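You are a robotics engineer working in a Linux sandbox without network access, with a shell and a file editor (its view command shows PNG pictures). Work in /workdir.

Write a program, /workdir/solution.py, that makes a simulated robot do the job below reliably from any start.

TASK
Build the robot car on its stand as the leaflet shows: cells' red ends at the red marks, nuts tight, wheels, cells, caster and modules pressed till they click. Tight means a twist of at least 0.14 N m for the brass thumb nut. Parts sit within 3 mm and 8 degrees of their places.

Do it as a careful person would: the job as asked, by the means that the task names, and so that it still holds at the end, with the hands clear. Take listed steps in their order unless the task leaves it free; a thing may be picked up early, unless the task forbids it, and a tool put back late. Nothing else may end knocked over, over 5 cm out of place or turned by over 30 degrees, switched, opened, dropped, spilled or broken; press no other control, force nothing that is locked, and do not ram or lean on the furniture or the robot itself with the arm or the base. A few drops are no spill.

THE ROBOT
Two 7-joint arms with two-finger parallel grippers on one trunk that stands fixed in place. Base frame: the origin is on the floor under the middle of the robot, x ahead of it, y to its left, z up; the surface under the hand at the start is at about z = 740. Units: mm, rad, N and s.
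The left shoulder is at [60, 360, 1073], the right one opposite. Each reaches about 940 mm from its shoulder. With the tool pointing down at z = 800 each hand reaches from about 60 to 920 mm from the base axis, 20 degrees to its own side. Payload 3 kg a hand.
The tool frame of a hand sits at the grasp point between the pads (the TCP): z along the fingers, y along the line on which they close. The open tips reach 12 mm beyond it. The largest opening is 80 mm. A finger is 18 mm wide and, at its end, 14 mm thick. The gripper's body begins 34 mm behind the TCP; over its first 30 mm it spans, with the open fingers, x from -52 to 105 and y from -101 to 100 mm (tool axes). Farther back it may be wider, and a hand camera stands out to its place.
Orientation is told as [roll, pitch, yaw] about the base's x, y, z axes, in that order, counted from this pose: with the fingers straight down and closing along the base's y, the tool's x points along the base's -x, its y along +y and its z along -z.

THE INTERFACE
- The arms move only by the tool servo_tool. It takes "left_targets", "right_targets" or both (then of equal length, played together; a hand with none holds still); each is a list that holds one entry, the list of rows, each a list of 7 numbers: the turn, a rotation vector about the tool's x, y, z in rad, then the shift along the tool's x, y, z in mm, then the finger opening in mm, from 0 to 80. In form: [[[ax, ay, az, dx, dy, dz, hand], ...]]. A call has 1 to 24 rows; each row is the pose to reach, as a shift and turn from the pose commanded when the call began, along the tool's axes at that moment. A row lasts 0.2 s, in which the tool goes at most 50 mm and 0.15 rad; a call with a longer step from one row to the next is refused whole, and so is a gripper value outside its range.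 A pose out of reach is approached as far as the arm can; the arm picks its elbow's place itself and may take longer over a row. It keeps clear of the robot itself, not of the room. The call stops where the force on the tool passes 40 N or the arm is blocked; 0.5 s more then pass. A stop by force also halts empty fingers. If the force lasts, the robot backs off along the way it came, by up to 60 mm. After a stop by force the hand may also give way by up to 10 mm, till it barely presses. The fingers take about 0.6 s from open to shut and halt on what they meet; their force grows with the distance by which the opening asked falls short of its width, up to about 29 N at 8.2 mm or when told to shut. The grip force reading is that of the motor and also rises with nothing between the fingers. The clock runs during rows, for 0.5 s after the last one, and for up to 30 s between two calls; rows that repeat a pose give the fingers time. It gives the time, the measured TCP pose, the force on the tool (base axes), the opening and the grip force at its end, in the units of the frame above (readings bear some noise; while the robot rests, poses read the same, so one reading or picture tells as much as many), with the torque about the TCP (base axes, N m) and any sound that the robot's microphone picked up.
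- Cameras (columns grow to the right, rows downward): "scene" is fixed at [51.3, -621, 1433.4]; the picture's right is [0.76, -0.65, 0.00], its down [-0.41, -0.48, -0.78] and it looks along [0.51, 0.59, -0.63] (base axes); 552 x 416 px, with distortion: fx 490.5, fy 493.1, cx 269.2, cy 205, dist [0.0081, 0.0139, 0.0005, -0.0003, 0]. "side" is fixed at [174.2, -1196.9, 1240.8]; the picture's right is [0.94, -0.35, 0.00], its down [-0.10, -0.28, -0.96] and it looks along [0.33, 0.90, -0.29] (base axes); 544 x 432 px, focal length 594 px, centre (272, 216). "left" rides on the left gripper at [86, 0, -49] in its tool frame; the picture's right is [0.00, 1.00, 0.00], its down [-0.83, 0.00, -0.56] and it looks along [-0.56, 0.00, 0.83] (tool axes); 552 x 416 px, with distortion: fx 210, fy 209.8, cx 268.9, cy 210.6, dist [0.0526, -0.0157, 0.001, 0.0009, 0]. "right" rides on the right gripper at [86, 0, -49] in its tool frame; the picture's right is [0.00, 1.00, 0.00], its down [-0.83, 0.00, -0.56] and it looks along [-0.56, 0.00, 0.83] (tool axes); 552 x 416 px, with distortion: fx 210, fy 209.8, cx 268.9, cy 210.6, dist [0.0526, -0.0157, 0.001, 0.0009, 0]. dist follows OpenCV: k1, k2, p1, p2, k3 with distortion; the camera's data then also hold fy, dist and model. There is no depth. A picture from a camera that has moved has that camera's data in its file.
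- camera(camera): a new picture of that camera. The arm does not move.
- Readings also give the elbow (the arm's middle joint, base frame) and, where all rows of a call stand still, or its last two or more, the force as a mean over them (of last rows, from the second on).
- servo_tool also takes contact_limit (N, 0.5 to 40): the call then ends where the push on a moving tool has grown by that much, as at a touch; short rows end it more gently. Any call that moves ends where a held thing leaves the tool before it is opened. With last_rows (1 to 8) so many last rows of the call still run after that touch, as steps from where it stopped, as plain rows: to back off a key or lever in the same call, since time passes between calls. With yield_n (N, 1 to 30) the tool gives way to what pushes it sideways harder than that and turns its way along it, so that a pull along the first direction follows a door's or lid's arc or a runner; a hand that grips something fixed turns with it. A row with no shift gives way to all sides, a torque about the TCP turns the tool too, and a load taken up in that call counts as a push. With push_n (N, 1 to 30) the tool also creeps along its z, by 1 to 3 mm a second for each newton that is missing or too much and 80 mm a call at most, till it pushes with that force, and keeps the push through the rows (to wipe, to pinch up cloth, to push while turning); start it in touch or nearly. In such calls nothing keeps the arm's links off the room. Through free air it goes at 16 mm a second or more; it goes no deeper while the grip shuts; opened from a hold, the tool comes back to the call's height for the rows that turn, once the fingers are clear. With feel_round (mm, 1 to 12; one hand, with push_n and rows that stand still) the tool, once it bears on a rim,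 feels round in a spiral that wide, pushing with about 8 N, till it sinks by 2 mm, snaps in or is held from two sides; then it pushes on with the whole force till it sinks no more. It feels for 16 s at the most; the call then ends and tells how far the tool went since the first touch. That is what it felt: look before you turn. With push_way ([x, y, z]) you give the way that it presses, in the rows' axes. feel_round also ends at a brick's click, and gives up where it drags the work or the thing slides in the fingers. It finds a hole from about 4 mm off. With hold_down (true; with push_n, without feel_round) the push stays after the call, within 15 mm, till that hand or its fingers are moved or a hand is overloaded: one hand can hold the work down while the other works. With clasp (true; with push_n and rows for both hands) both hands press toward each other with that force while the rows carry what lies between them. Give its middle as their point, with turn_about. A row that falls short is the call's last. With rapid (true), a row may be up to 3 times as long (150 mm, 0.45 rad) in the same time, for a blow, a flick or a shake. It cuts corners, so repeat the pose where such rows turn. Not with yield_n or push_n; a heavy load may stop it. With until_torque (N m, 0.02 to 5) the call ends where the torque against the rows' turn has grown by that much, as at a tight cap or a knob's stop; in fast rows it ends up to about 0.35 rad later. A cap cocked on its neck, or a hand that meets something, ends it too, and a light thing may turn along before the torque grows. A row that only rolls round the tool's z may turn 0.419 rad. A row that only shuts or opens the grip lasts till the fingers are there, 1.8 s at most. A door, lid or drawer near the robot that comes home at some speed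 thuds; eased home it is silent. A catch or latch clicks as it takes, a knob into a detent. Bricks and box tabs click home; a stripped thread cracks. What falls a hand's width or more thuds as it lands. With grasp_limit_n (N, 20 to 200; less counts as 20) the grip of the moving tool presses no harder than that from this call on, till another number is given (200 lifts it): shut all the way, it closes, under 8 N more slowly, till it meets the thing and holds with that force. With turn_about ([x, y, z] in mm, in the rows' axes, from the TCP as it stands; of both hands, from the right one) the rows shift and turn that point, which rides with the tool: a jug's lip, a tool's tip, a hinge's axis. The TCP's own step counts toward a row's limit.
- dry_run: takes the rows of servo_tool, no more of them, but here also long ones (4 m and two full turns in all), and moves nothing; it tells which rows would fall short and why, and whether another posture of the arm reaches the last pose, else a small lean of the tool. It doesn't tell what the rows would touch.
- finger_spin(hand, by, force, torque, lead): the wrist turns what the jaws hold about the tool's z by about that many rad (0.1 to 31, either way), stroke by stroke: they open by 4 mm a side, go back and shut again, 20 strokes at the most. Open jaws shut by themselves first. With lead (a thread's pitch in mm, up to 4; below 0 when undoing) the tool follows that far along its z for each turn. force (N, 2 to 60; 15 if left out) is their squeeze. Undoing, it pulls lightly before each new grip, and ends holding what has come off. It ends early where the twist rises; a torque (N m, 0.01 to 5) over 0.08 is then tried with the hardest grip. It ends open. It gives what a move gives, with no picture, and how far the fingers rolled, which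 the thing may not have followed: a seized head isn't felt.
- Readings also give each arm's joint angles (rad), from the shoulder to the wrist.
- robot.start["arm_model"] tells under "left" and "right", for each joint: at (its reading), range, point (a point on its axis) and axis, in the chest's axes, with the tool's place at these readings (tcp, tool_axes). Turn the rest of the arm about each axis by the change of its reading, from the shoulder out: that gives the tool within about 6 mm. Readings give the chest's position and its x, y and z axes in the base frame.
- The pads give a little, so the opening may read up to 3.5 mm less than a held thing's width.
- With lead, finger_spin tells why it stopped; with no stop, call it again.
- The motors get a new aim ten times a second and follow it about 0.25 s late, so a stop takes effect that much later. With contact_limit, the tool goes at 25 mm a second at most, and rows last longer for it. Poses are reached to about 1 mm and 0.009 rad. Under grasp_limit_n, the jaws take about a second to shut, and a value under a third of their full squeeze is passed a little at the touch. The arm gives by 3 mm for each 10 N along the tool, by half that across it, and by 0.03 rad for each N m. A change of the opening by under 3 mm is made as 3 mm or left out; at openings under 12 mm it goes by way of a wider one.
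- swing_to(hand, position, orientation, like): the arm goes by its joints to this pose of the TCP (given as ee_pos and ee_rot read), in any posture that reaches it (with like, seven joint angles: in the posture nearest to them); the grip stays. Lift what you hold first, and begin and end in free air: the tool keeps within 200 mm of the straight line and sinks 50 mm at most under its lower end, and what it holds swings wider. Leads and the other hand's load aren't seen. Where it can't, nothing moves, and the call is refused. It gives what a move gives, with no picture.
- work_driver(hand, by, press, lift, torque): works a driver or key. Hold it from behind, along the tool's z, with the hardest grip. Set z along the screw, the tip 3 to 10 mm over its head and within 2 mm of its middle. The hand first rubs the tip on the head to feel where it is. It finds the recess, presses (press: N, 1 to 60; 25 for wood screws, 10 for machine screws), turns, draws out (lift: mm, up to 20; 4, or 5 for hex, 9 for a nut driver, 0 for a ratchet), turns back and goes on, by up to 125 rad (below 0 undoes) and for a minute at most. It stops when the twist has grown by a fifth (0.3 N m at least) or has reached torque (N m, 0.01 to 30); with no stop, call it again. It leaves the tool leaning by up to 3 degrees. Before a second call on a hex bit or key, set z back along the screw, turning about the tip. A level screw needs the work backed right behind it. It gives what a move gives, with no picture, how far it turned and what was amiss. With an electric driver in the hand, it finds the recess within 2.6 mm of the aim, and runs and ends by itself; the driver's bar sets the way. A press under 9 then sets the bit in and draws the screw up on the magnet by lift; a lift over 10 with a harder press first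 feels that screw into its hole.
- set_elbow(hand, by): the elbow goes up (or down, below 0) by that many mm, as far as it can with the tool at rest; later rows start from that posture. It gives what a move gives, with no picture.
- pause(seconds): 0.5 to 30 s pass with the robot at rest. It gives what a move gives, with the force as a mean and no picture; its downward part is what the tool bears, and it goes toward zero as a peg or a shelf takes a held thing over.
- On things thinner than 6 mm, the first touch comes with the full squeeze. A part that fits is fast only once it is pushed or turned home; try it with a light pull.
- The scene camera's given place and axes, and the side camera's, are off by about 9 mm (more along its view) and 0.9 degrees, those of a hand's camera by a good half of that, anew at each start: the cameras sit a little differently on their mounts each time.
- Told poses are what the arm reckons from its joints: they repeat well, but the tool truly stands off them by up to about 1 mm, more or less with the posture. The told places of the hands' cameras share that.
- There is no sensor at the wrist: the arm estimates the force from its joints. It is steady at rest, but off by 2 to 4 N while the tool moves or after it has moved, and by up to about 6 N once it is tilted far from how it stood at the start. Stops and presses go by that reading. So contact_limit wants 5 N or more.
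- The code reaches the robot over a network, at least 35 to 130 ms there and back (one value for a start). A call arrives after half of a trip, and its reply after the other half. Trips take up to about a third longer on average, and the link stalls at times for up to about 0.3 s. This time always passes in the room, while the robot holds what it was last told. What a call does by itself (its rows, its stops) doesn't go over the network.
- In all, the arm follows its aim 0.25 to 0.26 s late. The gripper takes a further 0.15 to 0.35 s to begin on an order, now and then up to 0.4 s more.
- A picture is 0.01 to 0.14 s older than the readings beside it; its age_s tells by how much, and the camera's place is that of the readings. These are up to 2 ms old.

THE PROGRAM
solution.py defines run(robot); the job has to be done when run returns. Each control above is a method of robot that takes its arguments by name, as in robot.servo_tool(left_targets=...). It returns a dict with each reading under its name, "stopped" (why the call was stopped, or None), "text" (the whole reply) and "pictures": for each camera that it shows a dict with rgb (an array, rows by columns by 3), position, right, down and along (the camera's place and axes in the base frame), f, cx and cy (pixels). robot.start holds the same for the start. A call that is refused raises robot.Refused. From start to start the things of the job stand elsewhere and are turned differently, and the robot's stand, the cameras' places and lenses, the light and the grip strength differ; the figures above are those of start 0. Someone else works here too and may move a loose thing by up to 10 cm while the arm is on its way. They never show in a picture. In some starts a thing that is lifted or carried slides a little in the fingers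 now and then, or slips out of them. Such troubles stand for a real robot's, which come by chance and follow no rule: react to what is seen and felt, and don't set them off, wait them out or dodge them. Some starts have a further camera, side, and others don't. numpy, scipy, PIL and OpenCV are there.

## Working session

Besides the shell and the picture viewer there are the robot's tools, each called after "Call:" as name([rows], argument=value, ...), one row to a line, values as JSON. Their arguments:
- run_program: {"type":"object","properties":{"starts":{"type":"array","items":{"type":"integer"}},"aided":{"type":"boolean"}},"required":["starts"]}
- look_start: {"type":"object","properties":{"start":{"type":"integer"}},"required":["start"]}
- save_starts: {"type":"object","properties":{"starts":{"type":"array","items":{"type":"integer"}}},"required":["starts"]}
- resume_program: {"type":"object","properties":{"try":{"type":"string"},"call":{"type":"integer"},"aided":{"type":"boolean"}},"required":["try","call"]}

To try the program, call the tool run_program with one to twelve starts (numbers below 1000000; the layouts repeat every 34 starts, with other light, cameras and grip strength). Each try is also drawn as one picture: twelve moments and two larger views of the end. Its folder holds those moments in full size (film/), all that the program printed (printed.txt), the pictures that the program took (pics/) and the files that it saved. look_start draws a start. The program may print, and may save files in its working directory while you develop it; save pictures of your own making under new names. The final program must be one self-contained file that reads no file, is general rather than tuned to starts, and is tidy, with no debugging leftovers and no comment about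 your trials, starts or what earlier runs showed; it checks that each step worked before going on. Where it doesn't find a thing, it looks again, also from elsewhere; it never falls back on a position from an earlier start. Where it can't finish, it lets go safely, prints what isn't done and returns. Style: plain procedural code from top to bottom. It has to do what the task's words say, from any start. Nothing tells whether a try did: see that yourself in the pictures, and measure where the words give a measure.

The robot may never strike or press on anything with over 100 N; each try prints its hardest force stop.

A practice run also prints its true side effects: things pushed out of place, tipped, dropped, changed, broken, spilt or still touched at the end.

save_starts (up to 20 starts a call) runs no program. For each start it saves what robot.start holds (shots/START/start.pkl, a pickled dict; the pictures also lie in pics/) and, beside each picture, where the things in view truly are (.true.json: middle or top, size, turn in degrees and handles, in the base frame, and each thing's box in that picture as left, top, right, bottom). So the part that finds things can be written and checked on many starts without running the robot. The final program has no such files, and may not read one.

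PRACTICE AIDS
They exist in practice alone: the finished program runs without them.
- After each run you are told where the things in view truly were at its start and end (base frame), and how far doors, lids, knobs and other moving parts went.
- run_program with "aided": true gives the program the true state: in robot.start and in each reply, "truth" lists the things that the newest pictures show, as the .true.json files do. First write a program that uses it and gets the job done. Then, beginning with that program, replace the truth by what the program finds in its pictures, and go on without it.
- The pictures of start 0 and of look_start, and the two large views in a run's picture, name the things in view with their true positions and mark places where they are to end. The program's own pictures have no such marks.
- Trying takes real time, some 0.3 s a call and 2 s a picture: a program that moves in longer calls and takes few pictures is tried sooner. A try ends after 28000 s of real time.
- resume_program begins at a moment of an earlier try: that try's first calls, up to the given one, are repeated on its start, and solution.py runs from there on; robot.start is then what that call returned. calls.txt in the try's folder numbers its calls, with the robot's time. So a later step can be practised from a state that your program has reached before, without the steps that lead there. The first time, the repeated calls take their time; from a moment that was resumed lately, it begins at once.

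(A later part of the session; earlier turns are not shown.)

Call:
run_program(starts=[80,81,82,83,84,85,87,88,89,90,91,95])

```text
start 80: the program ran to its end; ended at 2328 s after 1299 calls; force stops 0; side effects: none; picture: runs/030_start80/film.png
truly, at the start (base frame, mm): gear motor middle [522.0, 292.0, 751.0], turned 18.0 degrees; gear motor middle [659.0, -244.0, 751.0], turned -6.0 degrees; upper deck middle [701.0, 185.0, 762.0], turned -88.0 degrees; lithium cell middle [621.0, 280.0, 755.0], turned -59.0 degrees; lithium cell middle [441.0, 124.0, 749.0], turned 156.0 degrees; ball caster middle [652.0, 419.0, 754.0], turned -88.0 degrees; car wheel middle [725.0, 403.0, 750.0], turned -78.0 degrees; car wheel middle [704.0, -108.0, 750.0], turned -150.0 degrees; brass thumb nut middle [777.0, -179.0, 747.0], turned -158.0 degrees; brass thumb nut middle [753.0, -238.0, 747.0], turned 104.0 degrees; car controller middle [663.0, -533.0, 747.0], turned -178.0 degrees; steering servo middle [526.0, -283.0, 747.0], turned -153.0 degrees; headlamp middle [722.0, -429.0, 746.0], turned -155.0 degrees; headlamp middle [548.0, -374.0, 746.0], turned 91.0 degrees; car buzzer middle [659.0, -307.0, 747.0], turned 140.0 degrees; radio module middle [616.0, -181.0, 744.0], turned 101.0 degrees
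truly, at the end (base frame, mm): gear motor middle [688.0, 27.0, 778.0], turned 0.0 degrees; gear motor middle [688.0, -66.0, 778.0], turned 0.0 degrees; upper deck middle [652.0, -20.0, 794.0], turned -90.0 degrees; lithium cell middle [683.0, -32.0, 776.0], turned -90.0 degrees; lithium cell middle [682.0, -7.0, 776.0], turned -89.0 degrees; ball caster middle [589.0, -21.0, 767.0], turned -123.0 degrees; car wheel middle [709.0, -84.0, 777.0], turned 180.0 degrees; car wheel middle [708.0, 45.0, 777.0], turned -180.0 degrees; brass thumb nut middle [626.0, -20.0, 801.0], turned 16.0 degrees; brass thumb nut middle [726.0, -19.0, 801.0], turned -34.0 degrees; car controller middle [676.0, -20.0, 801.0], turned -90.0 degrees; steering servo middle [597.0, -20.0, 811.0], turned -90.0 degrees; headlamp middle [574.0, -40.0, 805.0], turned -90.0 degrees; headlamp middle [573.0, 0.0, 805.0], turned -89.0 degrees; car buzzer middle [673.0, -60.0, 804.0], turned -90.0 degrees; radio module middle [673.0, 20.0, 811.0], turned -90.0 degrees
The car is built.

start 81: the program ran to its end; ended at 2102 s after 1223 calls; force stops 0; side effects: none; picture: runs/030_start81/film.png
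truly, at the start (base frame, mm): gear motor middle [596.0, 369.0, 751.0], turned 36.0 degrees; gear motor middle [580.0, -254.0, 751.0], turned -17.0 degrees; upper deck middle [731.0, 88.0, 762.0], turned -95.0 degrees; lithium cell middle [545.0, 189.0, 749.0], turned 155.0 degrees; lithium cell middle [693.0, 175.0, 755.0], turned -95.0 degrees; ball caster middle [732.0, 214.0, 760.0], turned -29.0 degrees; car wheel middle [827.0, 384.0, 750.0], turned 67.0 degrees; car wheel middle [699.0, -351.0, 750.0], turned -105.0 degrees; brass thumb nut middle [850.0, -219.0, 747.0], turned -120.0 degrees; brass thumb nut middle [744.0, -213.0, 747.0], turned -129.0 degrees; car controller middle [558.0, -97.0, 747.0], turned -64.0 degrees; steering servo middle [840.0, -154.0, 747.0], turned -101.0 degrees; headlamp middle [814.0, -394.0, 746.0], turned -51.0 degrees; headlamp middle [787.0, -223.0, 746.0], turned 140.0 degrees; car buzzer middle [823.0, -60.0, 747.0], turned 75.0 degrees; radio module middle [807.0, -334.0, 744.0], turned 75.0 degrees
truly, at the end (base frame, mm): gear motor middle [738.0, -24.0, 778.0], turned -1.0 degrees; gear motor middle [737.0, -117.0, 778.0], turned -1.0 degrees; upper deck middle [702.0, -71.0, 794.0], turned -91.0 degrees; lithium cell middle [733.0, -83.0, 776.0], turned -90.0 degrees; lithium cell middle [733.0, -58.0, 776.0], turned -91.0 degrees; ball caster middle [639.0, -70.0, 767.0], turned -135.0 degrees; car wheel middle [758.0, -136.0, 777.0], turned 1.0 degrees; car wheel middle [760.0, -6.0, 777.0], turned 178.0 degrees; brass thumb nut middle [776.0, -71.0, 801.0], turned -169.0 degrees; brass thumb nut middle [676.0, -70.0, 801.0], turned 89.0 degrees; car controller middle [726.0, -71.0, 801.0], turned -91.0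 degrees; steering servo middle [647.0, -70.0, 811.0], turned -91.0 degrees; headlamp middle [623.0, -90.0, 805.0], turned -91.0 degrees; headlamp middle [624.0, -50.0, 805.0], turned -91.0 degrees; car buzzer middle [722.0, -111.0, 804.0], turned -91.0 degrees; radio module middle [723.0, -31.0, 811.0], turned -91.0 degrees
The car is built.

start 82: the program ran to its end; ended at 2484 s after 1368 calls; force stops 0; side effects: none; picture: runs/030_start82/film.png
truly, at the start (base frame, mm): gear motor middle [624.0, 426.0, 751.0], turned -25.0 degrees; gear motor middle [546.0, -145.0, 751.0], turned -6.0 degrees; upper deck middle [555.0, 200.0, 762.0], turned -87.0 degrees; lithium cell middle [487.0, 433.0, 749.0], turned 115.0 degrees; lithium cell middle [397.0, 340.0, 749.0], turned 135.0 degrees; ball caster middle [623.0, 392.0, 752.0], turned 154.0 degrees; car wheel middle [805.0, 510.0, 750.0], turned 36.0 degrees; car wheel middle [695.0, -143.0, 750.0], turned -112.0 degrees; brass thumb nut middle [793.0, -66.0, 747.0], turned -109.0 degrees; brass thumb nut middle [873.0, -215.0, 747.0], turned 102.0 degrees; car controller middle [477.0, 22.0, 747.0], turned 49.0 degrees; steering servo middle [771.0, -188.0, 747.0], turned 69.0 degrees; headlamp middle [863.0, -387.0, 746.0], turned -32.0 degrees; headlamp middle [652.0, -312.0, 746.0], turned 41.0 degrees; car buzzer middle [778.0, -250.0, 747.0], turned -27.0 degrees; radio module middle [786.0, -315.0, 744.0], turned -157.0 degrees
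truly, at the end (base frame, mm): gear motor middle [688.0, 77.0, 778.0], turned 0.0 degrees; gear motor middle [688.0, -16.0, 778.0], turned 0.0 degrees; upper deck middle [652.0, 30.0, 794.0], turned -90.0 degrees; lithium cell middle [683.0, 18.0, 776.0], turned 90.0 degrees; lithium cell middle [683.0, 43.0, 776.0], turned -91.0 degrees; ball caster middle [589.0, 30.0, 767.0], turned -8.0 degrees; car wheel middle [709.0, -34.0, 777.0], turned 8.0 degrees; car wheel middle [709.0, 95.0, 777.0], turned -1.0 degrees; brass thumb nut middle [626.0, 30.0, 801.0], turned -136.0 degrees; brass thumb nut middle [726.0, 30.0, 801.0], turned 15.0 degrees; car controller middle [676.0, 30.0, 801.0], turned -90.0 degrees; steering servo middle [597.0, 31.0, 811.0], turned 90.0 degrees; headlamp middle [574.0, 11.0, 805.0], turned -90.0 degrees; headlamp middle [574.0, 51.0, 805.0], turned -91.0 degrees; car buzzer middle [673.0, -10.0, 804.0], turned 89.0 degrees; radio module middle [673.0, 70.0, 811.0], turned 90.0 degrees
The car is built.

start 83: the program ran to its end; ended at 2182 s after 1252 calls; force stops 0; side effects: none; picture: runs/030_start83/film.png
truly, at the start (base frame, mm): gear motor middle [724.0, 233.0, 751.0], turned 31.0 degrees; gear motor middle [590.0, -215.0, 751.0], turned -8.0 degrees; upper deck middle [542.0, 104.0, 762.0], turned -94.0 degrees; lithium cell middle [479.0, 328.0, 749.0], turned -122.0 degrees; lithium cell middle [469.0, 301.0, 749.0], turned -106.0 degrees; ball caster middle [598.0, 266.0, 754.0], turned -51.0 degrees; car wheel middle [752.0, 325.0, 750.0], turned -130.0 degrees; car wheel middle [703.0, -298.0, 750.0], turned -37.0 degrees; brass thumb nut middle [781.0, -158.0, 747.0], turned 62.0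 degrees; brass thumb nut middle [769.0, -288.0, 747.0], turned 178.0 degrees; car controller middle [685.0, -508.0, 747.0], turned -7.0 degrees; steering servo middle [475.0, -250.0, 747.0], turned -78.0 degrees; headlamp middle [500.0, -298.0, 746.0], turned 114.0 degrees; headlamp middle [599.0, -327.0, 746.0], turned -82.0 degrees; car buzzer middle [673.0, -413.0, 747.0], turned 176.0 degrees; radio module middle [843.0, -392.0, 744.0], turned 91.0 degrees
truly, at the end (base frame, mm): gear motor middle [688.0, -24.0, 778.0], turned 0.0 degrees; gear motor middle [688.0, -117.0, 778.0], turned 0.0 degrees; upper deck middle [651.0, -70.0, 794.0], turned -90.0 degrees; lithium cell middle [682.0, -83.0, 776.0], turned -90.0 degrees; lithium cell middle [682.0, -58.0, 776.0], turned -90.0 degrees; ball caster middle [588.0, -70.0, 767.0], turned 178.0 degrees; car wheel middle [709.0, -135.0, 777.0], turned -178.0 degrees; car wheel middle [709.0, -6.0, 777.0], turned 158.0 degrees; brass thumb nut middle [625.0, -70.0, 801.0], turned -150.0 degrees; brass thumb nut middle [725.0, -70.0, 801.0], turned -60.0 degrees; car controller middle [675.0, -70.0, 801.0], turned -90.0 degrees; steering servo middle [596.0, -70.0, 811.0], turned -90.0 degrees; headlamp middle [573.0, -50.0, 805.0], turned -91.0 degrees; headlamp middle [573.0, -90.0, 805.0], turned -90.0 degrees; car buzzer middle [672.0, -110.0, 804.0], turned 90.0 degrees; radio module middle [672.0, -30.0, 811.0], turned 90.0 degrees
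The car is built.

start 84: the program ran to its end; ended at 1197 s after 646 calls; force stops 0; side effects: none; picture: runs/030_start84/film.png
truly, at the start (base frame, mm): gear motor middle [711.0, 398.0, 751.0], turned 13.0 degrees; gear motor middle [574.0, -117.0, 751.0], turned 26.0 degrees; upper deck middle [781.0, 163.0, 762.0], turned -94.0 degrees; lithium cell middle [588.0, 369.0, 749.0], turned -141.0 degrees; lithium cell middle [585.0, 224.0, 749.0], turned 133.0 degrees; ball caster middle [805.0, 372.0, 754.0], turned -62.0 degrees; car wheel middle [880.0, 411.0, 750.0], turned -73.0 degrees; car wheel middle [807.0, -157.0, 750.0], turned -15.0 degrees; brass thumb nut middle [879.0, -145.0, 747.0], turned -16.0 degrees; brass thumb nut middle [740.0, -210.0, 747.0], turned -151.0 degrees; car controller middle [826.0, -362.0, 747.0], turned 125.0 degrees; steering servo middle [700.0, -156.0, 747.0], turned 101.0 degrees; headlamp middle [723.0, -457.0, 746.0], turned 26.0 degrees; headlamp middle [899.0, -264.0, 746.0], turned -78.0 degrees; car buzzer middle [781.0, -233.0, 747.0], turned -10.0 degrees; radio module middle [847.0, -256.0, 744.0], turned -117.0 degrees
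truly, at the end (base frame, mm): gear motor middle [711.0, 398.0, 751.0], turned 13.0 degrees; gear motor middle [574.0, -117.0, 751.0], turned 26.0 degrees; upper deck middle [781.0, 163.0, 762.0], turned -94.0 degrees; lithium cell middle [588.0, 369.0, 749.0], turned -141.0 degrees; lithium cell middle [783.0, -10.0, 782.0], turned -89.0 degrees; ball caster middle [688.0, -23.0, 769.0], turned -134.0 degrees; car wheel middle [880.0, 411.0, 750.0], turned -73.0 degrees; car wheel middle [807.0, -157.0, 750.0], turned -15.0 degrees; brass thumb nut middle [879.0, -145.0, 747.0], turned -16.0 degrees; brass thumb nut middle [740.0, -210.0, 747.0], turned -151.0 degrees; car controller middle [826.0, -362.0, 747.0], turned 125.0 degrees; steering servo middle [700.0, -156.0, 747.0], turned 101.0 degrees; headlamp middle [723.0, -457.0, 746.0], turned 26.0 degrees; headlamp middle [899.0, -264.0, 746.0], turned -78.0 degrees; car buzzer middle [781.0, -233.0, 747.0], turned -10.0 degrees; radio module middle [847.0, -256.0, 744.0], turned -117.0 degrees
Stopped: the left cell can't be fitted. Parts not fitted: left cell, right cell, left motor, right motor, left wheel, right wheel, deck, front nut, rear nut, servo, controller, radio, buzzer, left lamp, right lamp, driver, sonar.

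start 85: the program ran to its end; ended at 2104 s after 1241 calls; force stops 1, the hardest at 40 N; side effects: none; picture: runs/030_start85/film.png
truly, at the start (base frame, mm): gear motor middle [529.0, 359.0, 751.0], turned -20.0 degrees; gear motor middle [571.0, -188.0, 751.0], turned -26.0 degrees; upper deck middle [616.0, 145.0, 762.0], turned -84.0 degrees; lithium cell middle [559.0, 268.0, 755.0], turned -84.0 degrees; lithium cell middle [563.0, 223.0, 755.0], turned -84.0 degrees; ball caster middle [638.0, 254.0, 760.0], turned -151.0 degrees; car wheel middle [773.0, 363.0, 750.0], turned 143.0 degrees; car wheel middle [657.0, -204.0, 750.0], turned 173.0 degrees; brass thumb nut middle [802.0, -165.0, 747.0], turned -118.0 degrees; brass thumb nut middle [790.0, -365.0, 747.0], turned -115.0 degrees; car controller middle [714.0, 18.0, 747.0], turned 1.0 degrees; steering servo middle [669.0, -508.0, 747.0], turned -19.0 degrees; headlamp middle [624.0, -383.0, 746.0], turned 3.0 degrees; headlamp middle [921.0, -383.0, 746.0], turned 108.0 degrees; car buzzer middle [427.0, -196.0, 747.0], turned -21.0 degrees; radio module middle [740.0, -488.0, 744.0], turned 145.0 degrees
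truly, at the end (base frame, mm): gear motor middle [689.0, -24.0, 778.0], turned -1.0 degrees; gear motor middle [687.0, -117.0, 778.0], turned -1.0 degrees; upper deck middle [652.0, -70.0, 794.0], turned -90.0 degrees; lithium cell middle [683.0, -83.0, 776.0], turned -91.0 degrees; lithium cell middle [683.0, -58.0, 776.0], turned -91.0 degrees; ball caster middle [589.0, -69.0, 767.0], turned 165.0 degrees; car wheel middle [708.0, -135.0, 777.0], turned -4.0 degrees; car wheel middle [710.0, -6.0, 777.0], turned 174.0 degrees; brass thumb nut middle [626.0, -70.0, 801.0], turned 34.0 degrees; brass thumb nut middle [726.0, -71.0, 801.0], turned 17.0 degrees; car controller middle [676.0, -70.0, 801.0], turned -90.0 degrees; steering servo middle [597.0, -70.0, 811.0], turned -90.0 degrees; headlamp middle [574.0, -50.0, 805.0], turned -90.0 degrees; headlamp middle [573.0, -90.0, 805.0], turned -89.0 degrees; car buzzer middle [672.0, -110.0, 804.0], turned 90.0 degrees; radio module middle [673.0, -30.0, 811.0], turned 90.0 degrees
The car is built.

start 87: the program ran to its end; ended at 2292 s after 1359 calls; force stops 0; side effects: none; picture: runs/030_start87/film.png
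truly, at the start (base frame, mm): gear motor middle [527.0, 444.0, 751.0], turned -10.0 degrees; gear motor middle [558.0, 0.0, 751.0], turned 5.0 degrees; upper deck middle [757.0, 236.0, 762.0], turned -84.0 degrees; lithium cell middle [548.0, 318.0, 749.0], turned -135.0 degrees; lithium cell middle [573.0, 355.0, 749.0], turned -25.0 degrees; ball caster middle [860.0, 429.0, 752.0], turned -137.0 degrees; car wheel middle [734.0, 513.0, 750.0], turned -67.0 degrees; car wheel middle [732.0, -129.0, 750.0], turned -99.0 degrees; brass thumb nut middle [847.0, -20.0, 747.0], turned -61.0 degrees; brass thumb nut middle [755.0, -59.0, 747.0], turned -107.0 degrees; car controller middle [830.0, 49.0, 747.0], turned -112.0 degrees; steering servo middle [737.0, -299.0, 747.0], turned 63.0 degrees; headlamp middle [805.0, -149.0, 746.0], turned -115.0 degrees; headlamp middle [617.0, -263.0, 746.0], turned -125.0 degrees; car buzzer middle [729.0, -413.0, 747.0], turned -13.0 degrees; radio module middle [922.0, -244.0, 744.0], turned -17.0 degrees
truly, at the end (base frame, mm): gear motor middle [738.0, 77.0, 778.0], turned 0.0 degrees; gear motor middle [738.0, -16.0, 778.0], turned 0.0 degrees; upper deck middle [702.0, 30.0, 794.0], turned -91.0 degrees; lithium cell middle [733.0, 18.0, 777.0], turned -89.0 degrees; lithium cell middle [733.0, 43.0, 776.0], turned 90.0 degrees; ball caster middle [639.0, 31.0, 767.0], turned -180.0 degrees; car wheel middle [759.0, -34.0, 777.0], turned 179.0 degrees; car wheel middle [759.0, 95.0, 777.0], turned -2.0 degrees; brass thumb nut middle [676.0, 31.0, 801.0], turned -106.0 degrees; brass thumb nut middle [776.0, 30.0, 801.0], turned 166.0 degrees; car controller middle [726.0, 30.0, 801.0], turned -91.0 degrees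; steering servo middle [647.0, 31.0, 811.0], turned -91.0 degrees; headlamp middle [624.0, 51.0, 805.0], turned -91.0 degrees; headlamp middle [624.0, 11.0, 805.0], turned -91.0 degrees; car buzzer middle [723.0, -10.0, 804.0], turned -91.0 degrees; radio module middle [724.0, 70.0, 811.0], turned -90.0 degrees
The car is built.

start 88: the program ran to its end; ended at 2034 s after 1192 calls; force stops 0; side effects: none; picture: runs/030_start88/film.png
truly, at the start (base frame, mm): gear motor middle [515.0, 369.0, 751.0], turned -23.0 degrees; gear motor middle [571.0, -136.0, 751.0], turned 1.0 degrees; upper deck middle [677.0, 208.0, 762.0], turned -102.0 degrees; lithium cell middle [659.0, 343.0, 755.0], turned -102.0 degrees; lithium cell middle [419.0, 151.0, 749.0], turned -114.0 degrees; ball caster middle [725.0, 400.0, 754.0], turned -93.0 degrees; car wheel middle [652.0, 483.0, 750.0], turned -15.0 degrees; car wheel middle [698.0, -95.0, 750.0], turned -105.0 degrees; brass thumb nut middle [788.0, 28.0, 747.0], turned -31.0 degrees; brass thumb nut middle [790.0, -81.0, 747.0], turned 105.0 degrees; car controller middle [810.0, -321.0, 747.0], turned -155.0 degrees; steering servo middle [631.0, -458.0, 747.0], turned -4.0 degrees; headlamp middle [519.0, -9.0, 746.0], turned -143.0 degrees; headlamp middle [601.0, -379.0, 746.0], turned -99.0 degrees; car buzzer middle [569.0, -61.0, 747.0], turned -83.0 degrees; radio module middle [731.0, -200.0, 744.0], turned -177.0 degrees
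truly, at the end (base frame, mm): gear motor middle [687.0, 76.0, 778.0], turned 0.0 degrees; gear motor middle [687.0, -17.0, 778.0], turned 0.0 degrees; upper deck middle [652.0, 29.0, 794.0], turned -89.0 degrees; lithium cell middle [682.0, 17.0, 776.0], turned -90.0 degrees; ball caster middle [588.0, 30.0, 767.0], turned 39.0 degrees; car wheel middle [708.0, -35.0, 777.0], turned -5.0 degrees; car wheel middle [708.0, 94.0, 777.0], turned 2.0 degrees; brass thumb nut middle [725.0, 29.0, 801.0], turned 129.0 degrees; brass thumb nut middle [625.0, 30.0, 801.0], turned -101.0 degrees; car controller middle [676.0, 30.0, 801.0], turned -89.0 degrees; steering servo middle [597.0, 29.0, 811.0], turned 91.0 degrees; headlamp middle [573.0, 48.0, 805.0], turned -90.0 degrees; headlamp middle [574.0, 8.0, 805.0], turned -89.0 degrees; car buzzer middle [673.0, -10.0, 804.0], turned -87.0 degrees; radio module middle [672.0, 70.0, 811.0], turned -89.0 degrees; motor shield middle [670.0, 29.0, 814.0], turned -89.0 degrees
The car is built.

start 89: the program ran to its end; ended at 2036 s after 1186 calls; force stops 0; side effects: none; picture: runs/030_start89/film.png
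truly, at the start (base frame, mm): gear motor middle [730.0, 434.0, 751.0], turned 7.0 degrees; gear motor middle [579.0, -142.0, 751.0], turned -4.0 degrees; upper deck middle [676.0, 208.0, 762.0], turned -103.0 degrees; lithium cell middle [482.0, 246.0, 749.0], turned 31.0 degrees; lithium cell middle [651.0, 299.0, 755.0], turned -103.0 degrees; ball caster middle [744.0, 329.0, 760.0], turned -129.0 degrees; car wheel middle [571.0, 498.0, 750.0], turned 22.0 degrees; car wheel middle [685.0, -138.0, 750.0], turned -65.0 degrees; brass thumb nut middle [772.0, 78.0, 747.0], turned 75.0 degrees; brass thumb nut middle [787.0, -27.0, 747.0], turned 12.0 degrees; car controller middle [418.0, -258.0, 747.0], turned -6.0 degrees; steering servo middle [809.0, -368.0, 747.0], turned 126.0 degrees; headlamp middle [781.0, -82.0, 746.0], turned -35.0 degrees; headlamp middle [501.0, -65.0, 746.0], turned 86.0 degrees; car buzzer middle [386.0, -149.0, 747.0], turned -73.0 degrees; radio module middle [783.0, -139.0, 744.0], turned 48.0 degrees
truly, at the end (base frame, mm): gear motor middle [689.0, 75.0, 778.0], turned -1.0 degrees; gear motor middle [687.0, -18.0, 778.0], turned -1.0 degrees; upper deck middle [652.0, 29.0, 794.0], turned -91.0 degrees; lithium cell middle [683.0, 16.0, 777.0], turned -90.0 degrees; lithium cell middle [683.0, 41.0, 776.0], turned -90.0 degrees; ball caster middle [589.0, 30.0, 767.0], turned -106.0 degrees; car wheel middle [708.0, -36.0, 777.0], turned 178.0 degrees; car wheel middle [710.0, 93.0, 777.0], turned -8.0 degrees; brass thumb nut middle [626.0, 30.0, 801.0], turned -125.0 degrees; brass thumb nut middle [726.0, 28.0, 801.0], turned 16.0 degrees; car controller middle [676.0, 29.0, 801.0], turned -91.0 degrees; steering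 servo middle [597.0, 31.0, 811.0], turned 90.0 degrees; headlamp middle [573.0, 11.0, 805.0], turned -91.0 degrees; headlamp middle [574.0, 51.0, 805.0], turned -92.0 degrees; car buzzer middle [672.0, -11.0, 804.0], turned -92.0 degrees; radio module middle [673.0, 69.0, 811.0], turned -91.0 degrees
The car is built.

start 90: the program ran to its end; ended at 2028 s after 1214 calls; force stops 0; side effects: none; picture: runs/030_start90/film.png
truly, at the start (base frame, mm): gear motor middle [517.0, 342.0, 751.0], turned -22.0 degrees; gear motor middle [551.0, -132.0, 751.0], turned 26.0 degrees; upper deck middle [704.0, 153.0, 762.0], turned -95.0 degrees; lithium cell middle [437.0, 266.0, 749.0], turned -15.0 degrees; lithium cell middle [667.0, 241.0, 755.0], turned -95.0 degrees; ball caster middle [731.0, 297.0, 760.0], turned 9.0 degrees; car wheel middle [607.0, 426.0, 750.0], turned 158.0 degrees; car wheel middle [714.0, -106.0, 750.0], turned -143.0 degrees; brass thumb nut middle [803.0, -49.0, 747.0], turned -156.0 degrees; brass thumb nut middle [713.0, -298.0, 747.0], turned -37.0 degrees; car controller middle [452.0, 37.0, 747.0], turned -129.0 degrees; steering servo middle [629.0, -330.0, 747.0], turned -49.0 degrees; headlamp middle [700.0, -196.0, 746.0], turned -53.0 degrees; headlamp middle [479.0, -272.0, 746.0], turned -63.0 degrees; car buzzer middle [562.0, -355.0, 747.0], turned 98.0 degrees; radio module middle [792.0, -370.0, 744.0], turned 113.0 degrees
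truly, at the end (base frame, mm): gear motor middle [689.0, 26.0, 778.0], turned 0.0 degrees; gear motor middle [688.0, -67.0, 778.0], turned 0.0 degrees; upper deck middle [653.0, -20.0, 794.0], turned -90.0 degrees; lithium cell middle [684.0, -33.0, 776.0], turned -89.0 degrees; lithium cell middle [684.0, -8.0, 777.0], turned -90.0 degrees; ball caster middle [590.0, -21.0, 767.0], turned -136.0 degrees; car wheel middle [709.0, -85.0, 777.0], turned 175.0 degrees; car wheel middle [710.0, 44.0, 777.0], turned 177.0 degrees; brass thumb nut middle [627.0, -21.0, 801.0], turned -25.0 degrees; brass thumb nut middle [727.0, -20.0, 801.0], turned 91.0 degrees; car controller middle [677.0, -21.0, 801.0], turned -90.0 degrees; steering servo middle [598.0, -20.0, 811.0], turned 89.0 degrees; headlamp middle [574.0, 0.0, 805.0], turned -91.0 degrees; headlamp middle [574.0, -40.0, 805.0], turned -90.0 degrees; car buzzer middle [673.0, -61.0, 804.0], turned 90.0 degrees; radio module middle [674.0, 19.0, 811.0], turned -90.0 degrees
The car is built.

start 91: the program ran to its end; ended at 2077 s after 1238 calls; force stops 0; side effects: none; picture: runs/030_start91/film.png
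truly, at the start (base frame, mm): gear motor middle [479.0, 319.0, 751.0], turned -22.0 degrees; gear motor middle [482.0, -3.0, 751.0], turned -32.0 degrees; upper deck middle [682.0, 204.0, 762.0], turned -85.0 degrees; lithium cell middle [610.0, 322.0, 757.0], turned 30.0 degrees; lithium cell middle [499.0, 222.0, 749.0], turned 143.0 degrees; ball caster middle [705.0, 292.0, 760.0], turned 71.0 degrees; car wheel middle [734.0, 463.0, 750.0], turned -22.0 degrees; car wheel middle [766.0, -186.0, 750.0], turned -93.0 degrees; brass thumb nut middle [779.0, 62.0, 747.0], turned 126.0 degrees; brass thumb nut middle [693.0, -67.0, 747.0], turned -44.0 degrees; car controller middle [416.0, -230.0, 747.0], turned -7.0 degrees; steering servo middle [739.0, -377.0, 747.0], turned -168.0 degrees; headlamp middle [743.0, -54.0, 746.0], turned -65.0 degrees; headlamp middle [531.0, -145.0, 746.0], turned -95.0 degrees; car buzzer middle [729.0, -307.0, 747.0], turned -31.0 degrees; radio module middle [792.0, -298.0, 744.0], turned 167.0 degrees
truly, at the end (base frame, mm): gear motor middle [688.0, 76.0, 778.0], turned 0.0 degrees; gear motor middle [688.0, -17.0, 778.0], turned 0.0 degrees; upper deck middle [651.0, 29.0, 794.0], turned -90.0 degrees; lithium cell middle [683.0, 17.0, 776.0], turned -90.0 degrees; lithium cell middle [683.0, 42.0, 776.0], turned -90.0 degrees; ball caster middle [589.0, 29.0, 767.0], turned 144.0 degrees; car wheel middle [709.0, -35.0, 777.0], turned 174.0 degrees; car wheel middle [709.0, 94.0, 777.0], turned 1.0 degrees; brass thumb nut middle [626.0, 29.0, 801.0], turned -95.0 degrees; brass thumb nut middle [726.0, 29.0, 801.0], turned 98.0 degrees; car controller middle [675.0, 29.0, 801.0], turned -90.0 degrees; steering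 servo middle [596.0, 29.0, 811.0], turned -90.0 degrees; headlamp middle [573.0, 49.0, 805.0], turned -91.0 degrees; headlamp middle [573.0, 9.0, 805.0], turned -90.0 degrees; car buzzer middle [672.0, -11.0, 804.0], turned -91.0 degrees; radio module middle [672.0, 69.0, 811.0], turned 90.0 degrees
The car is built.

start 95: the program ran to its end; ended at 2615 s after 1506 calls; force stops 1, the hardest at 40 N; side effects: none; picture: runs/030_start95/film.png
truly, at the start (base frame, mm): gear motor middle [479.0, 291.0, 751.0], turned -36.0 degrees; gear motor middle [677.0, -295.0, 751.0], turned 0.0 degrees; upper deck middle [716.0, 131.0, 762.0], turned -90.0 degrees; lithium cell middle [593.0, 274.0, 753.0], turned 82.0 degrees; lithium cell middle [527.0, 168.0, 749.0], turned 84.0 degrees; ball caster middle [764.0, 300.0, 754.0], turned 57.0 degrees; car wheel middle [583.0, 387.0, 750.0], turned -146.0 degrees; car wheel middle [729.0, -183.0, 750.0], turned -59.0 degrees; brass thumb nut middle [801.0, -168.0, 747.0], turned 94.0 degrees; brass thumb nut middle [790.0, -289.0, 747.0], turned -109.0 degrees; car controller middle [934.0, -442.0, 747.0], turned 69.0 degrees; steering servo middle [725.0, -363.0, 747.0], turned 127.0 degrees; headlamp middle [440.0, -403.0, 746.0], turned -154.0 degrees; headlamp middle [564.0, -356.0, 746.0], turned -118.0 degrees; car buzzer middle [782.0, -403.0, 747.0], turned -83.0 degrees; radio module middle [775.0, -451.0, 744.0], turned -57.0 degrees
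truly, at the end (base frame, mm): gear motor middle [689.0, -23.0, 778.0], turned 0.0 degrees; gear motor middle [688.0, -116.0, 778.0], turned 0.0 degrees; upper deck middle [652.0, -69.0, 794.0], turned -91.0 degrees; lithium cell middle [684.0, -82.0, 776.0], turned -89.0 degrees; lithium cell middle [684.0, -57.0, 776.0], turned -89.0 degrees; ball caster middle [590.0, -69.0, 767.0], turned 135.0 degrees; car wheel middle [709.0, -134.0, 777.0], turned -9.0 degrees; car wheel middle [710.0, -5.0, 777.0], turned 5.0 degrees; brass thumb nut middle [627.0, -69.0, 801.0], turned -125.0 degrees; brass thumb nut middle [727.0, -70.0, 801.0], turned -24.0 degrees; car controller middle [676.0, -69.0, 801.0], turned -91.0 degrees; steering servo middle [597.0, -68.0, 811.0], turned -91.0 degrees; headlamp middle [574.0, -88.0, 805.0], turned -91.0 degrees; headlamp middle [574.0, -48.0, 805.0], turned -91.0 degrees; car buzzer middle [672.0, -109.0, 804.0], turned 89.0 degrees; radio module middle [674.0, -29.0, 811.0], turned 89.0 degrees
The car is built.
```

```bash
cd /workdir; grep -v "find\|show\|there \|hover\|stock\|  press\|  rub\|eased" runs/030_start84/log.txt | cut -c1-150 | head -150
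```

```text
31 === prepare t=38 cpu=27 real=148
167 === caster t=372 cpu=164 real=694
173 near 0.61
173 PLAN set left  lean 0>31 w 27.8 cost 2 (801.6 376.1 753.2) (466.4 75.5 752.7)
181 found [-0.6 -0.3 5.3 | -167.9 -41.5 -0.0]
181 SETBACK it lies otherwise than thought
189 PLAN fit left  lean 29>-61 w 17.9 cost 6 (804.4 372.1 754.0) (690.3 -19.8 765.5)
195 base 0.78 [-1.2 -0.0 0.3 | -0.0 0.0 0.0] (776.0 -19.8 765.8)
205 found [-0.5 -0.2 0.9 | 1.4 -0.1 0.0]
210 down [-0.4 -0.1 0.5 | -0.2 0.1 -0.0] (-0.9 -1.6 2.8)
211 shut 16.80 17.90 [-0.5 -0.2 0.6 | -0.2 0.1 -0.0] (-0.7 -1.6 2.9)
213 first 0.82 [-1.4 -0.0 1.6 | -0.3 -0.7 -0.5]
220 load 0.79 px 0.64 [-0.6 -0.0 0.0 | -0.0 -1.9 0.0] tight [-0.0 -0.2 0.3 | -0.1 -2.7 -0.2]
222 base 0.76 [0.1 0.1 0.0 | -0.0 0.0 -0.1] (776.1 -19.7 765.9)
223 aim [-0.1 -0.4 -0.0 | 0.1 0.4 -0.1] (0.1 0.3 1.5)
224 in (-0.1 -0.5 2.7) (-0.5 1.2 6.3)
229 SOUND heard: snap
233 DONE caster
233 === left cell t=468 cpu=174 real=831
233 PLAN fit left  lean 11>14 w 17.8 cost 9 (586.2 224.1 747.3) (783.5 -7.2 775.2)
242 base 0.80 [0.2 0.3 0.7 | 0.0 -0.3 0.3] (776.4 -19.4 766.5)
249 found [2.0 -0.2 1.9 | 0.0 -3.6 0.8]
254 down [0.3 -0.2 -0.1 | -0.2 0.1 0.0] (-2.8 -1.1 1.0)
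255 shut 16.80 17.80 [0.3 -0.1 -0.6 | -0.2 0.1 0.0] (-2.6 -1.1 2.7)
257 first 0.77 [-1.9 -0.1 1.3 | -0.0 0.7 -0.0]
261 load 0.65 px 5.84 [-3.0 0.5 -0.7 | -0.1 -9.3 -0.8] tight [-2.9 0.4 -0.9 | -0.2 -8.0 -1.0]
263 base 0.78 [-0.0 -0.1 -0.2 | -0.0 0.1 0.0] (776.3 -19.5 766.3)
266 aim [-0.1 0.0 -0.4 | 0.1 0.0 0.3] (4.9 -1.6 1.8)
267 in (0.3 0.0 9.0) (0.6 -0.2 2.3)
270 peck (1.5 0.0 9.3) (-2.2 0.0 0.5)
273 peck (-0.2 0.3 9.7) (2.2 -0.4 0.1)
276 peck (-0.2 -0.7 9.7) (2.7 1.3 -0.1)
279 peck (0.1 0.9 9.3) (0.4 -1.0 -0.1)
282 peck (1.5 -0.5 9.1) (-2.2 -0.8 0.8)
285 peck (1.6 1.1 9.3) (-2.8 -0.7 0.6)
288 peck (0.0 -0.7 9.6) (0.3 0.4 0.4)
291 peck (-0.1 1.5 9.8) (-0.1 -0.7 0.1)
294 peck (0.9 -0.1 9.6) (-1.2 -0.2 1.1)
295 STOPPED servo_tool stopped in row 7 (left hand): it sank and bears again, or is held from two sides; the commanded pose is now the measured one
295 feel (0.0 0.6 7.6) (0.4 -0.8 0.9)
304 touch (0.7 -0.1 5.8) (-0.3 -0.1 1.8)
319 pressed 5.80
332 change 0.97 [783.4 -6.2 780.1 | 25.1 6.5 -1.7]
338 touch (0.2 0.5 5.8) (-0.7 -0.1 1.5)
353 pressed 5.80
364 change 0.98 [783.3 -6.3 780.2 | 24.3 6.5 -1.9]
370 near 0.99
370 PLAN set left  lean 16>23 w 17.8 cost 6 (783.1 -6.1 780.5) (466.1 15.1 749.0)
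377 near 0.95
377 found [0.4 -0.3 -0.6 | 0.0 -0.3 -0.3]
382 down [0.4 -0.2 -0.1 | 0.0 0.2 -0.2] (-0.8 -0.2 1.5)
383 shut 16.60 17.80 [0.4 -0.2 -0.2 | 0.0 0.3 -0.2] (-0.6 -0.1 1.8)
385 first 0.54 [0.3 -0.2 0.1 | 0.2 -0.1 0.4]
391 load 0.66 px 1.15 [1.6 0.1 -0.8 | -0.1 -0.5 -0.4] tight [0.0 0.1 0.1 | 0.0 -0.6 0.1]
393 set (0.0 -0.2 13.5) (-2.0 0.5 0.8)
397 laid [466.1 15.0 762.4 | -0.3 -0.3 150.3]
397 rests [464.8 15.9 762.5 | -13.2 -6.3 150.4] loose True
397 PLAN fit right  lean 1>-7 w 17.8 cost 9 (464.8 15.9 762.5) (783.6 -6.9 775.7)
406 base 0.38 [-0.9 -0.7 -0.6 | 0.1 0.1 -1.0] (775.5 -20.1 765.7)
413 found [-3.6 -0.7 -2.6 | -0.0 9.5 -0.9]
413 SETBACK it lies otherwise than thought
413 PLAN fit right  lean 11>-7 w 17.8 cost 9 (468.6 14.6 760.5) (783.0 -7.7 775.1)
420 base 0.37 [-0.5 -0.5 -1.2 | 0.0 0.1 -0.1] (774.9 -20.7 764.5)
427 found [1.0 0.9 0.2 | -0.0 -2.0 1.3]
432 down [0.5 0.1 0.0 | -0.0 0.3 0.3] (1.2 -0.2 -0.5)
433 shut 17.00 17.80 [0.5 0.1 -0.1 | -0.0 0.3 0.3] (1.2 -0.1 -0.4)
435 first 0.61 [-0.4 0.1 -0.8 | -0.0 1.6 0.0]
439 load 0.64 px 0.89 [-0.6 -0.1 0.0 | -0.0 0.6 0.1] tight [-0.0 -0.2 -0.5 | -0.0 1.3 0.3]
441 base 0.34 [0.3 0.1 1.1 | 0.1 -0.0 0.3] (775.2 -20.6 765.7)
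444 aim [-0.2 -0.6 0.5 | -0.1 0.0 0.0] (-1.9 0.5 -1.2)
445 in (0.1 0.1 7.9) (-1.3 1.8 3.3)
454 touch (0.8 0.2 8.7) (0.9 1.0 0.6)
469 pressed 8.45
481 change 0.69 [782.7 -8.8 782.4 | -20.9 8.0 -0.2]
487 touch (0.9 0.5 8.4) (-1.3 0.0 0.6)
502 pressed 8.45
511 change 0.70 [782.8 -8.6 782.4 | -9.9 7.8 -1.1]
517 near 0.99
517 PLAN set left  lean -13>-21 w 17.8 cost 6 (783.0 -8.8 780.9) (465.0 15.3 749.0)
528 near 1.04
528 found [-0.1 -0.4 0.9 | -0.0 0.8 -0.0]
533 down [-0.1 0.3 -0.6 | -0.1 0.3 -0.2] (-1.4 -0.2 0.7)
534 shut 16.80 17.80 [-0.1 0.3 -0.6 | -0.1 0.2 -0.2] (-1.2 -0.3 0.8)
536 first 0.43 [-3.0 -0.3 1.3 | 0.0 -1.1 -0.0]
541 load 0.50 px 0.99 [-1.0 0.2 1.2 | 0.3 -2.3 -0.6] tight [-0.0 -0.1 -0.0 | 0.2 0.3 -0.4]
543 set (-0.0 -0.5 13.8) (-0.7 0.0 0.4)
547 laid [465.0 14.7 762.7 | -0.3 0.5 120.2]
547 rests [463.2 15.6 763.1 | -13.7 -1.8 118.4] loose True
547 PLAN fit right  lean -2>7 w 17.8 cost 9 (463.2 15.6 763.1) (782.7 -8.2 775.1)
556 base 0.20 [-0.5 0.0 -0.1 | 0.1 -0.2 -0.5] (774.7 -20.5 765.6)
563 found [-0.3 -1.2 -0.1 | -0.0 -0.6 1.3]
568 down [0.3 0.1 -0.1 | -0.3 0.3 -0.0] (0.1 0.0 -0.6)
569 shut 17.00 17.80 [0.3 -0.0 -0.1 | -0.3 0.4 0.0] (0.3 0.2 -0.8)
571 first 0.64 [0.2 -0.2 -0.6 | 0.0 -0.6 0.4]
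575 load 0.57 px 3.34 [0.7 0.1 1.3 | -0.0 3.0 -0.3] tight [0.7 -0.0 0.8 | 0.0 2.3 0.1]
577 ASKEW 0.25 (-1.8 -1.9)
577 base 0.20 [-0.3 -0.0 2.1 | 1.7 -1.7 0.5] (774.4 -20.6 767.6)
580 aim [-0.7 -0.2 -0.3 | -0.2 -0.0 0.1] (5.8 1.4 0.3)
581 in (0.9 -0.4 6.8) (9.2 1.2 3.0)
590 touch (0.4 1.0 6.0) (-0.3 0.2 1.7)
605 pressed 6.61
614 change 0.53 [784.3 -10.5 782.6 | -47.2 4.3 -2.9]
620 among 0.95
626 touch (0.6 0.9 5.7) (-1.1 0.5 1.1)
641 pressed 5.61
643 === end t=1191 cpu=233 real=1768
646 END t=1197 cpu=233 real=1775
```

```bash
cd /workdir; ls; wc -l src/*.py; cat runs/030_start84/log.txt | cut -c1-220 | head -150
```

```text
__pycache__
dev
mk.sh
pics
runs
shots
solution.py
src
src_020
src_026
src_027
src_028
src_030
start0
tab.py
tab2.py
v
   165 src/a_geom.py
   154 src/b_models.py
    29 src/b_steps.py
   194 src/c_render.py
   428 src/d_find.py
   212 src/e_arm.py
   407 src/f_plan.py
   180 src/g_move.py
   265 src/h_track.py
   576 src/i_job.py
  2610 total
31 find chassis 0.97
31 find deck 0.00
31 find motor 0.86
31 find motor 0.88
31 find controller 0.98
31 find driver 0.94
31 find wheel 0.97
31 find wheel 0.84
31 find cell 0.86
31 find cell 0.93
31 find sonar 0.95
31 find servo 0.85
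31 find lamp 0.92
31 find lamp 0.89
31 find radio 0.92
31 find nut 0.98
31 find nut 0.92
31 find buzzer 0.94
31 find caster 0.53
31 stock 1 lost: ['deck', 'caster']
31 === prepare t=38 cpu=27 real=148
37 find deck 0.07
37 show 2
43 find deck 0.44
43 show 3
49 find deck 0.12
49 show 4
56 find deck 0.20
56 show 5
62 find deck 0.42
62 show 6
68 find deck 0.54
68 show 7
74 find deck 0.29
74 show 8
80 find deck 0.42
80 show 9
88 find deck 0.90
88 show 10
96 find caster 0.29
96 show 11
102 find caster 0.65
102 show 12
108 find caster 0.36
108 show 13
115 find caster 0.66
115 show 14
121 find caster 0.39
121 show 15
127 find caster 0.65
127 show 16
133 find caster 0.59
133 show 17
139 find caster 0.42
139 show 18
147 find caster 0.56
147 show 19
155 find caster 0.51
155 show 20
161 find caster 0.38
161 show 21
167 find caster 0.81
167 show 22
167 === caster t=372 cpu=164 real=694
173 find caster 0.60
173 near 0.61
173 PLAN set left  lean 0>31 w 27.8 cost 2 (801.6 376.1 753.2) (466.4 75.5 752.7)
181 find caster 0.78
181 found [-0.6 -0.3 5.3 | -167.9 -41.5 -0.0]
181 show 23
181 SETBACK it lies otherwise than thought
189 find caster 0.82
189 PLAN fit left  lean 29>-61 w 17.9 cost 6 (804.4 372.1 754.0) (690.3 -19.8 765.5)
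195 base 0.78 [-1.2 -0.0 0.3 | -0.0 0.0 0.0] (776.0 -19.8 765.8)
205 find caster 0.83
205 found [-0.5 -0.2 0.9 | 1.4 -0.1 0.0]
207 there 0.70 1.00
207 hover [-0.4 -0.1 0.4 | 1.7 0.1 0.0]
207 show 24
210 down [-0.4 -0.1 0.5 | -0.2 0.1 -0.0] (-0.9 -1.6 2.8)
211 shut 16.80 17.90 [-0.5 -0.2 0.6 | -0.2 0.1 -0.0] (-0.7 -1.6 2.9)
213 first 0.82 [-1.4 -0.0 1.6 | -0.3 -0.7 -0.5]
213 show 25
220 load 0.79 px 0.64 [-0.6 -0.0 0.0 | -0.0 -1.9 0.0] tight [-0.0 -0.2 0.3 | -0.1 -2.7 -0.2]
220 show 26
222 base 0.76 [0.1 0.1 0.0 | -0.0 0.0 -0.1] (776.1 -19.7 765.9)
222 show 27
223 aim [-0.1 -0.4 -0.0 | 0.1 0.4 -0.1] (0.1 0.3 1.5)
224 in (-0.1 -0.5 2.7) (-0.5 1.2 6.3)
225   press 5 (0.1 0.0 0.0) (-0.3 1.1 4.5) 16.80
226   press 9 (0.4 -0.3 -0.2) (-0.7 1.5 8.7) 16.80
227   press 13 (0.5 -0.3 -0.3) (-0.4 1.1 12.3) 16.80
228   press 17 (0.2 -0.4 -0.5) (0.8 0.0 17.3) 16.80
229 SOUND heard: snap
229   press 21 (0.3 0.0 -1.5) (0.2 1.6 20.1) 16.80
230   eased (-0.4 0.6 0.2) (0.2 0.2 0.4)
233 DONE caster
233 === left cell t=468 cpu=174 real=831
233 PLAN fit left  lean 11>14 w 17.8 cost 9 (586.2 224.1 747.3) (783.5 -7.2 775.2)
242 base 0.80 [0.2 0.3 0.7 | 0.0 -0.3 0.3] (776.4 -19.4 766.5)
249 find cell 0.76
249 found [2.0 -0.2 1.9 | 0.0 -3.6 0.8]
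251 there 0.74 1.00
251 hover [2.1 -0.3 1.6 | 0.0 -4.0 0.8]
251 show 28
254 down [0.3 -0.2 -0.1 | -0.2 0.1 0.0] (-2.8 -1.1 1.0)
255 shut 16.80 17.80 [0.3 -0.1 -0.6 | -0.2 0.1 0.0] (-2.6 -1.1 2.7)
257 first 0.77 [-1.9 -0.1 1.3 | -0.0 0.7 -0.0]
257 show 29
261 load 0.65 px 5.84 [-3.0 0.5 -0.7 | -0.1 -9.3 -0.8] tight [-2.9 0.4 -0.9 | -0.2 -8.0 -1.0]
261 show 30
263 base 0.78 [-0.0 -0.1 -0.2 | -0.0 0.1 0.0] (776.3 -19.5 766.3)
263 show 31
266 aim [-0.1 0.0 -0.4 | 0.1 0.0 0.3] (4.9 -1.6 1.8)
267 in (0.3 0.0 9.0) (0.6 -0.2 2.3)
270 peck (1.5 0.0 9.3) (-2.2 0.0 0.5)
273 peck (-0.2 0.3 9.7) (2.2 -0.4 0.1)
276 peck (-0.2 -0.7 9.7) (2.7 1.3 -0.1)
279 peck (0.1 0.9 9.3) (0.4 -1.0 -0.1)
282 peck (1.5 -0.5 9.1) (-2.2 -0.8 0.8)
285 peck (1.6 1.1 9.3) (-2.8 -0.7 0.6)
288 peck (0.0 -0.7 9.6) (0.3 0.4 0.4)
291 peck (-0.1 1.5 9.8) (-0.1 -0.7 0.1)
294 peck (0.9 -0.1 9.6) (-1.2 -0.2 1.1)
295 STOPPED servo_tool stopped in row 7 (left hand): it sank and bears again, or is held from two sides; the commanded pose is now the measured one
295 feel (0.0 0.6 7.6) (0.4 -0.8 0.9)
304 touch (0.7 -0.1 5.8) (-0.3 -0.1 1.8)
305   press 5 (0.5 -0.5 -0.4) (-1.2 0.5 4.3) 0.00
306   press 9 (0.5 -0.4 -0.6) (-1.5 0.3 8.3) 0.00
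307   press 13 (0.6 -0.4 -0.6) (0.3 0.1 12.1) 0.00
308   press 17 (0.5 -0.4 -0.7) (0.3 -0.6 17.6) 0.00
309   press 21 (0.6 -0.4 -0.8) (-2.3 0.9 22.1) 0.00
310   eased (0.0 0.2 -0.2) (-0.5 -0.2 0.5)
311   rub (3.5 -0.6 4.9) (-4.0 0.2 8.6)
312   rub (-0.5 0.1 5.5) (3.8 -1.4 9.0)
313   rub (0.6 -0.2 5.4) (-2.4 0.2 9.2)
314   press 5 (0.0 0.0 0.1) (-0.3 -0.8 5.1) 0.00
315   press 9 (0.1 0.0 0.0) (-2.5 0.4 9.5) 0.00
316   press 13 (0.7 -0.5 -0.3) (-3.7 0.8 12.9) 0.00
317   press 17 (0.8 -0.5 -0.3) (-2.3 0.8 16.1) 0.00
318   press 21 (0.8 -0.5 -0.4) (-2.8 0.3 21.5) 0.00
319   eased (-0.5 0.7 0.4) (-0.8 -0.8 1.2)
319 pressed 5.80
332 change 0.97 [783.4 -6.2 780.1 | 25.1 6.5 -1.7]
332 show 32
338 touch (0.2 0.5 5.8) (-0.7 -0.1 1.5)
339   press 5 (0.6 -0.5 -0.3) (-1.5 0.6 4.9) 0.00
340   press 9 (0.6 -0.5 -0.5) (-2.6 0.5 9.2) 0.00
341   press 13 (0.6 -0.5 -0.6) (-1.1 0.6 12.2) 0.00
342   press 17 (0.6 -0.4 -0.6) (-0.7 -0.2 16.5) 0.00
```

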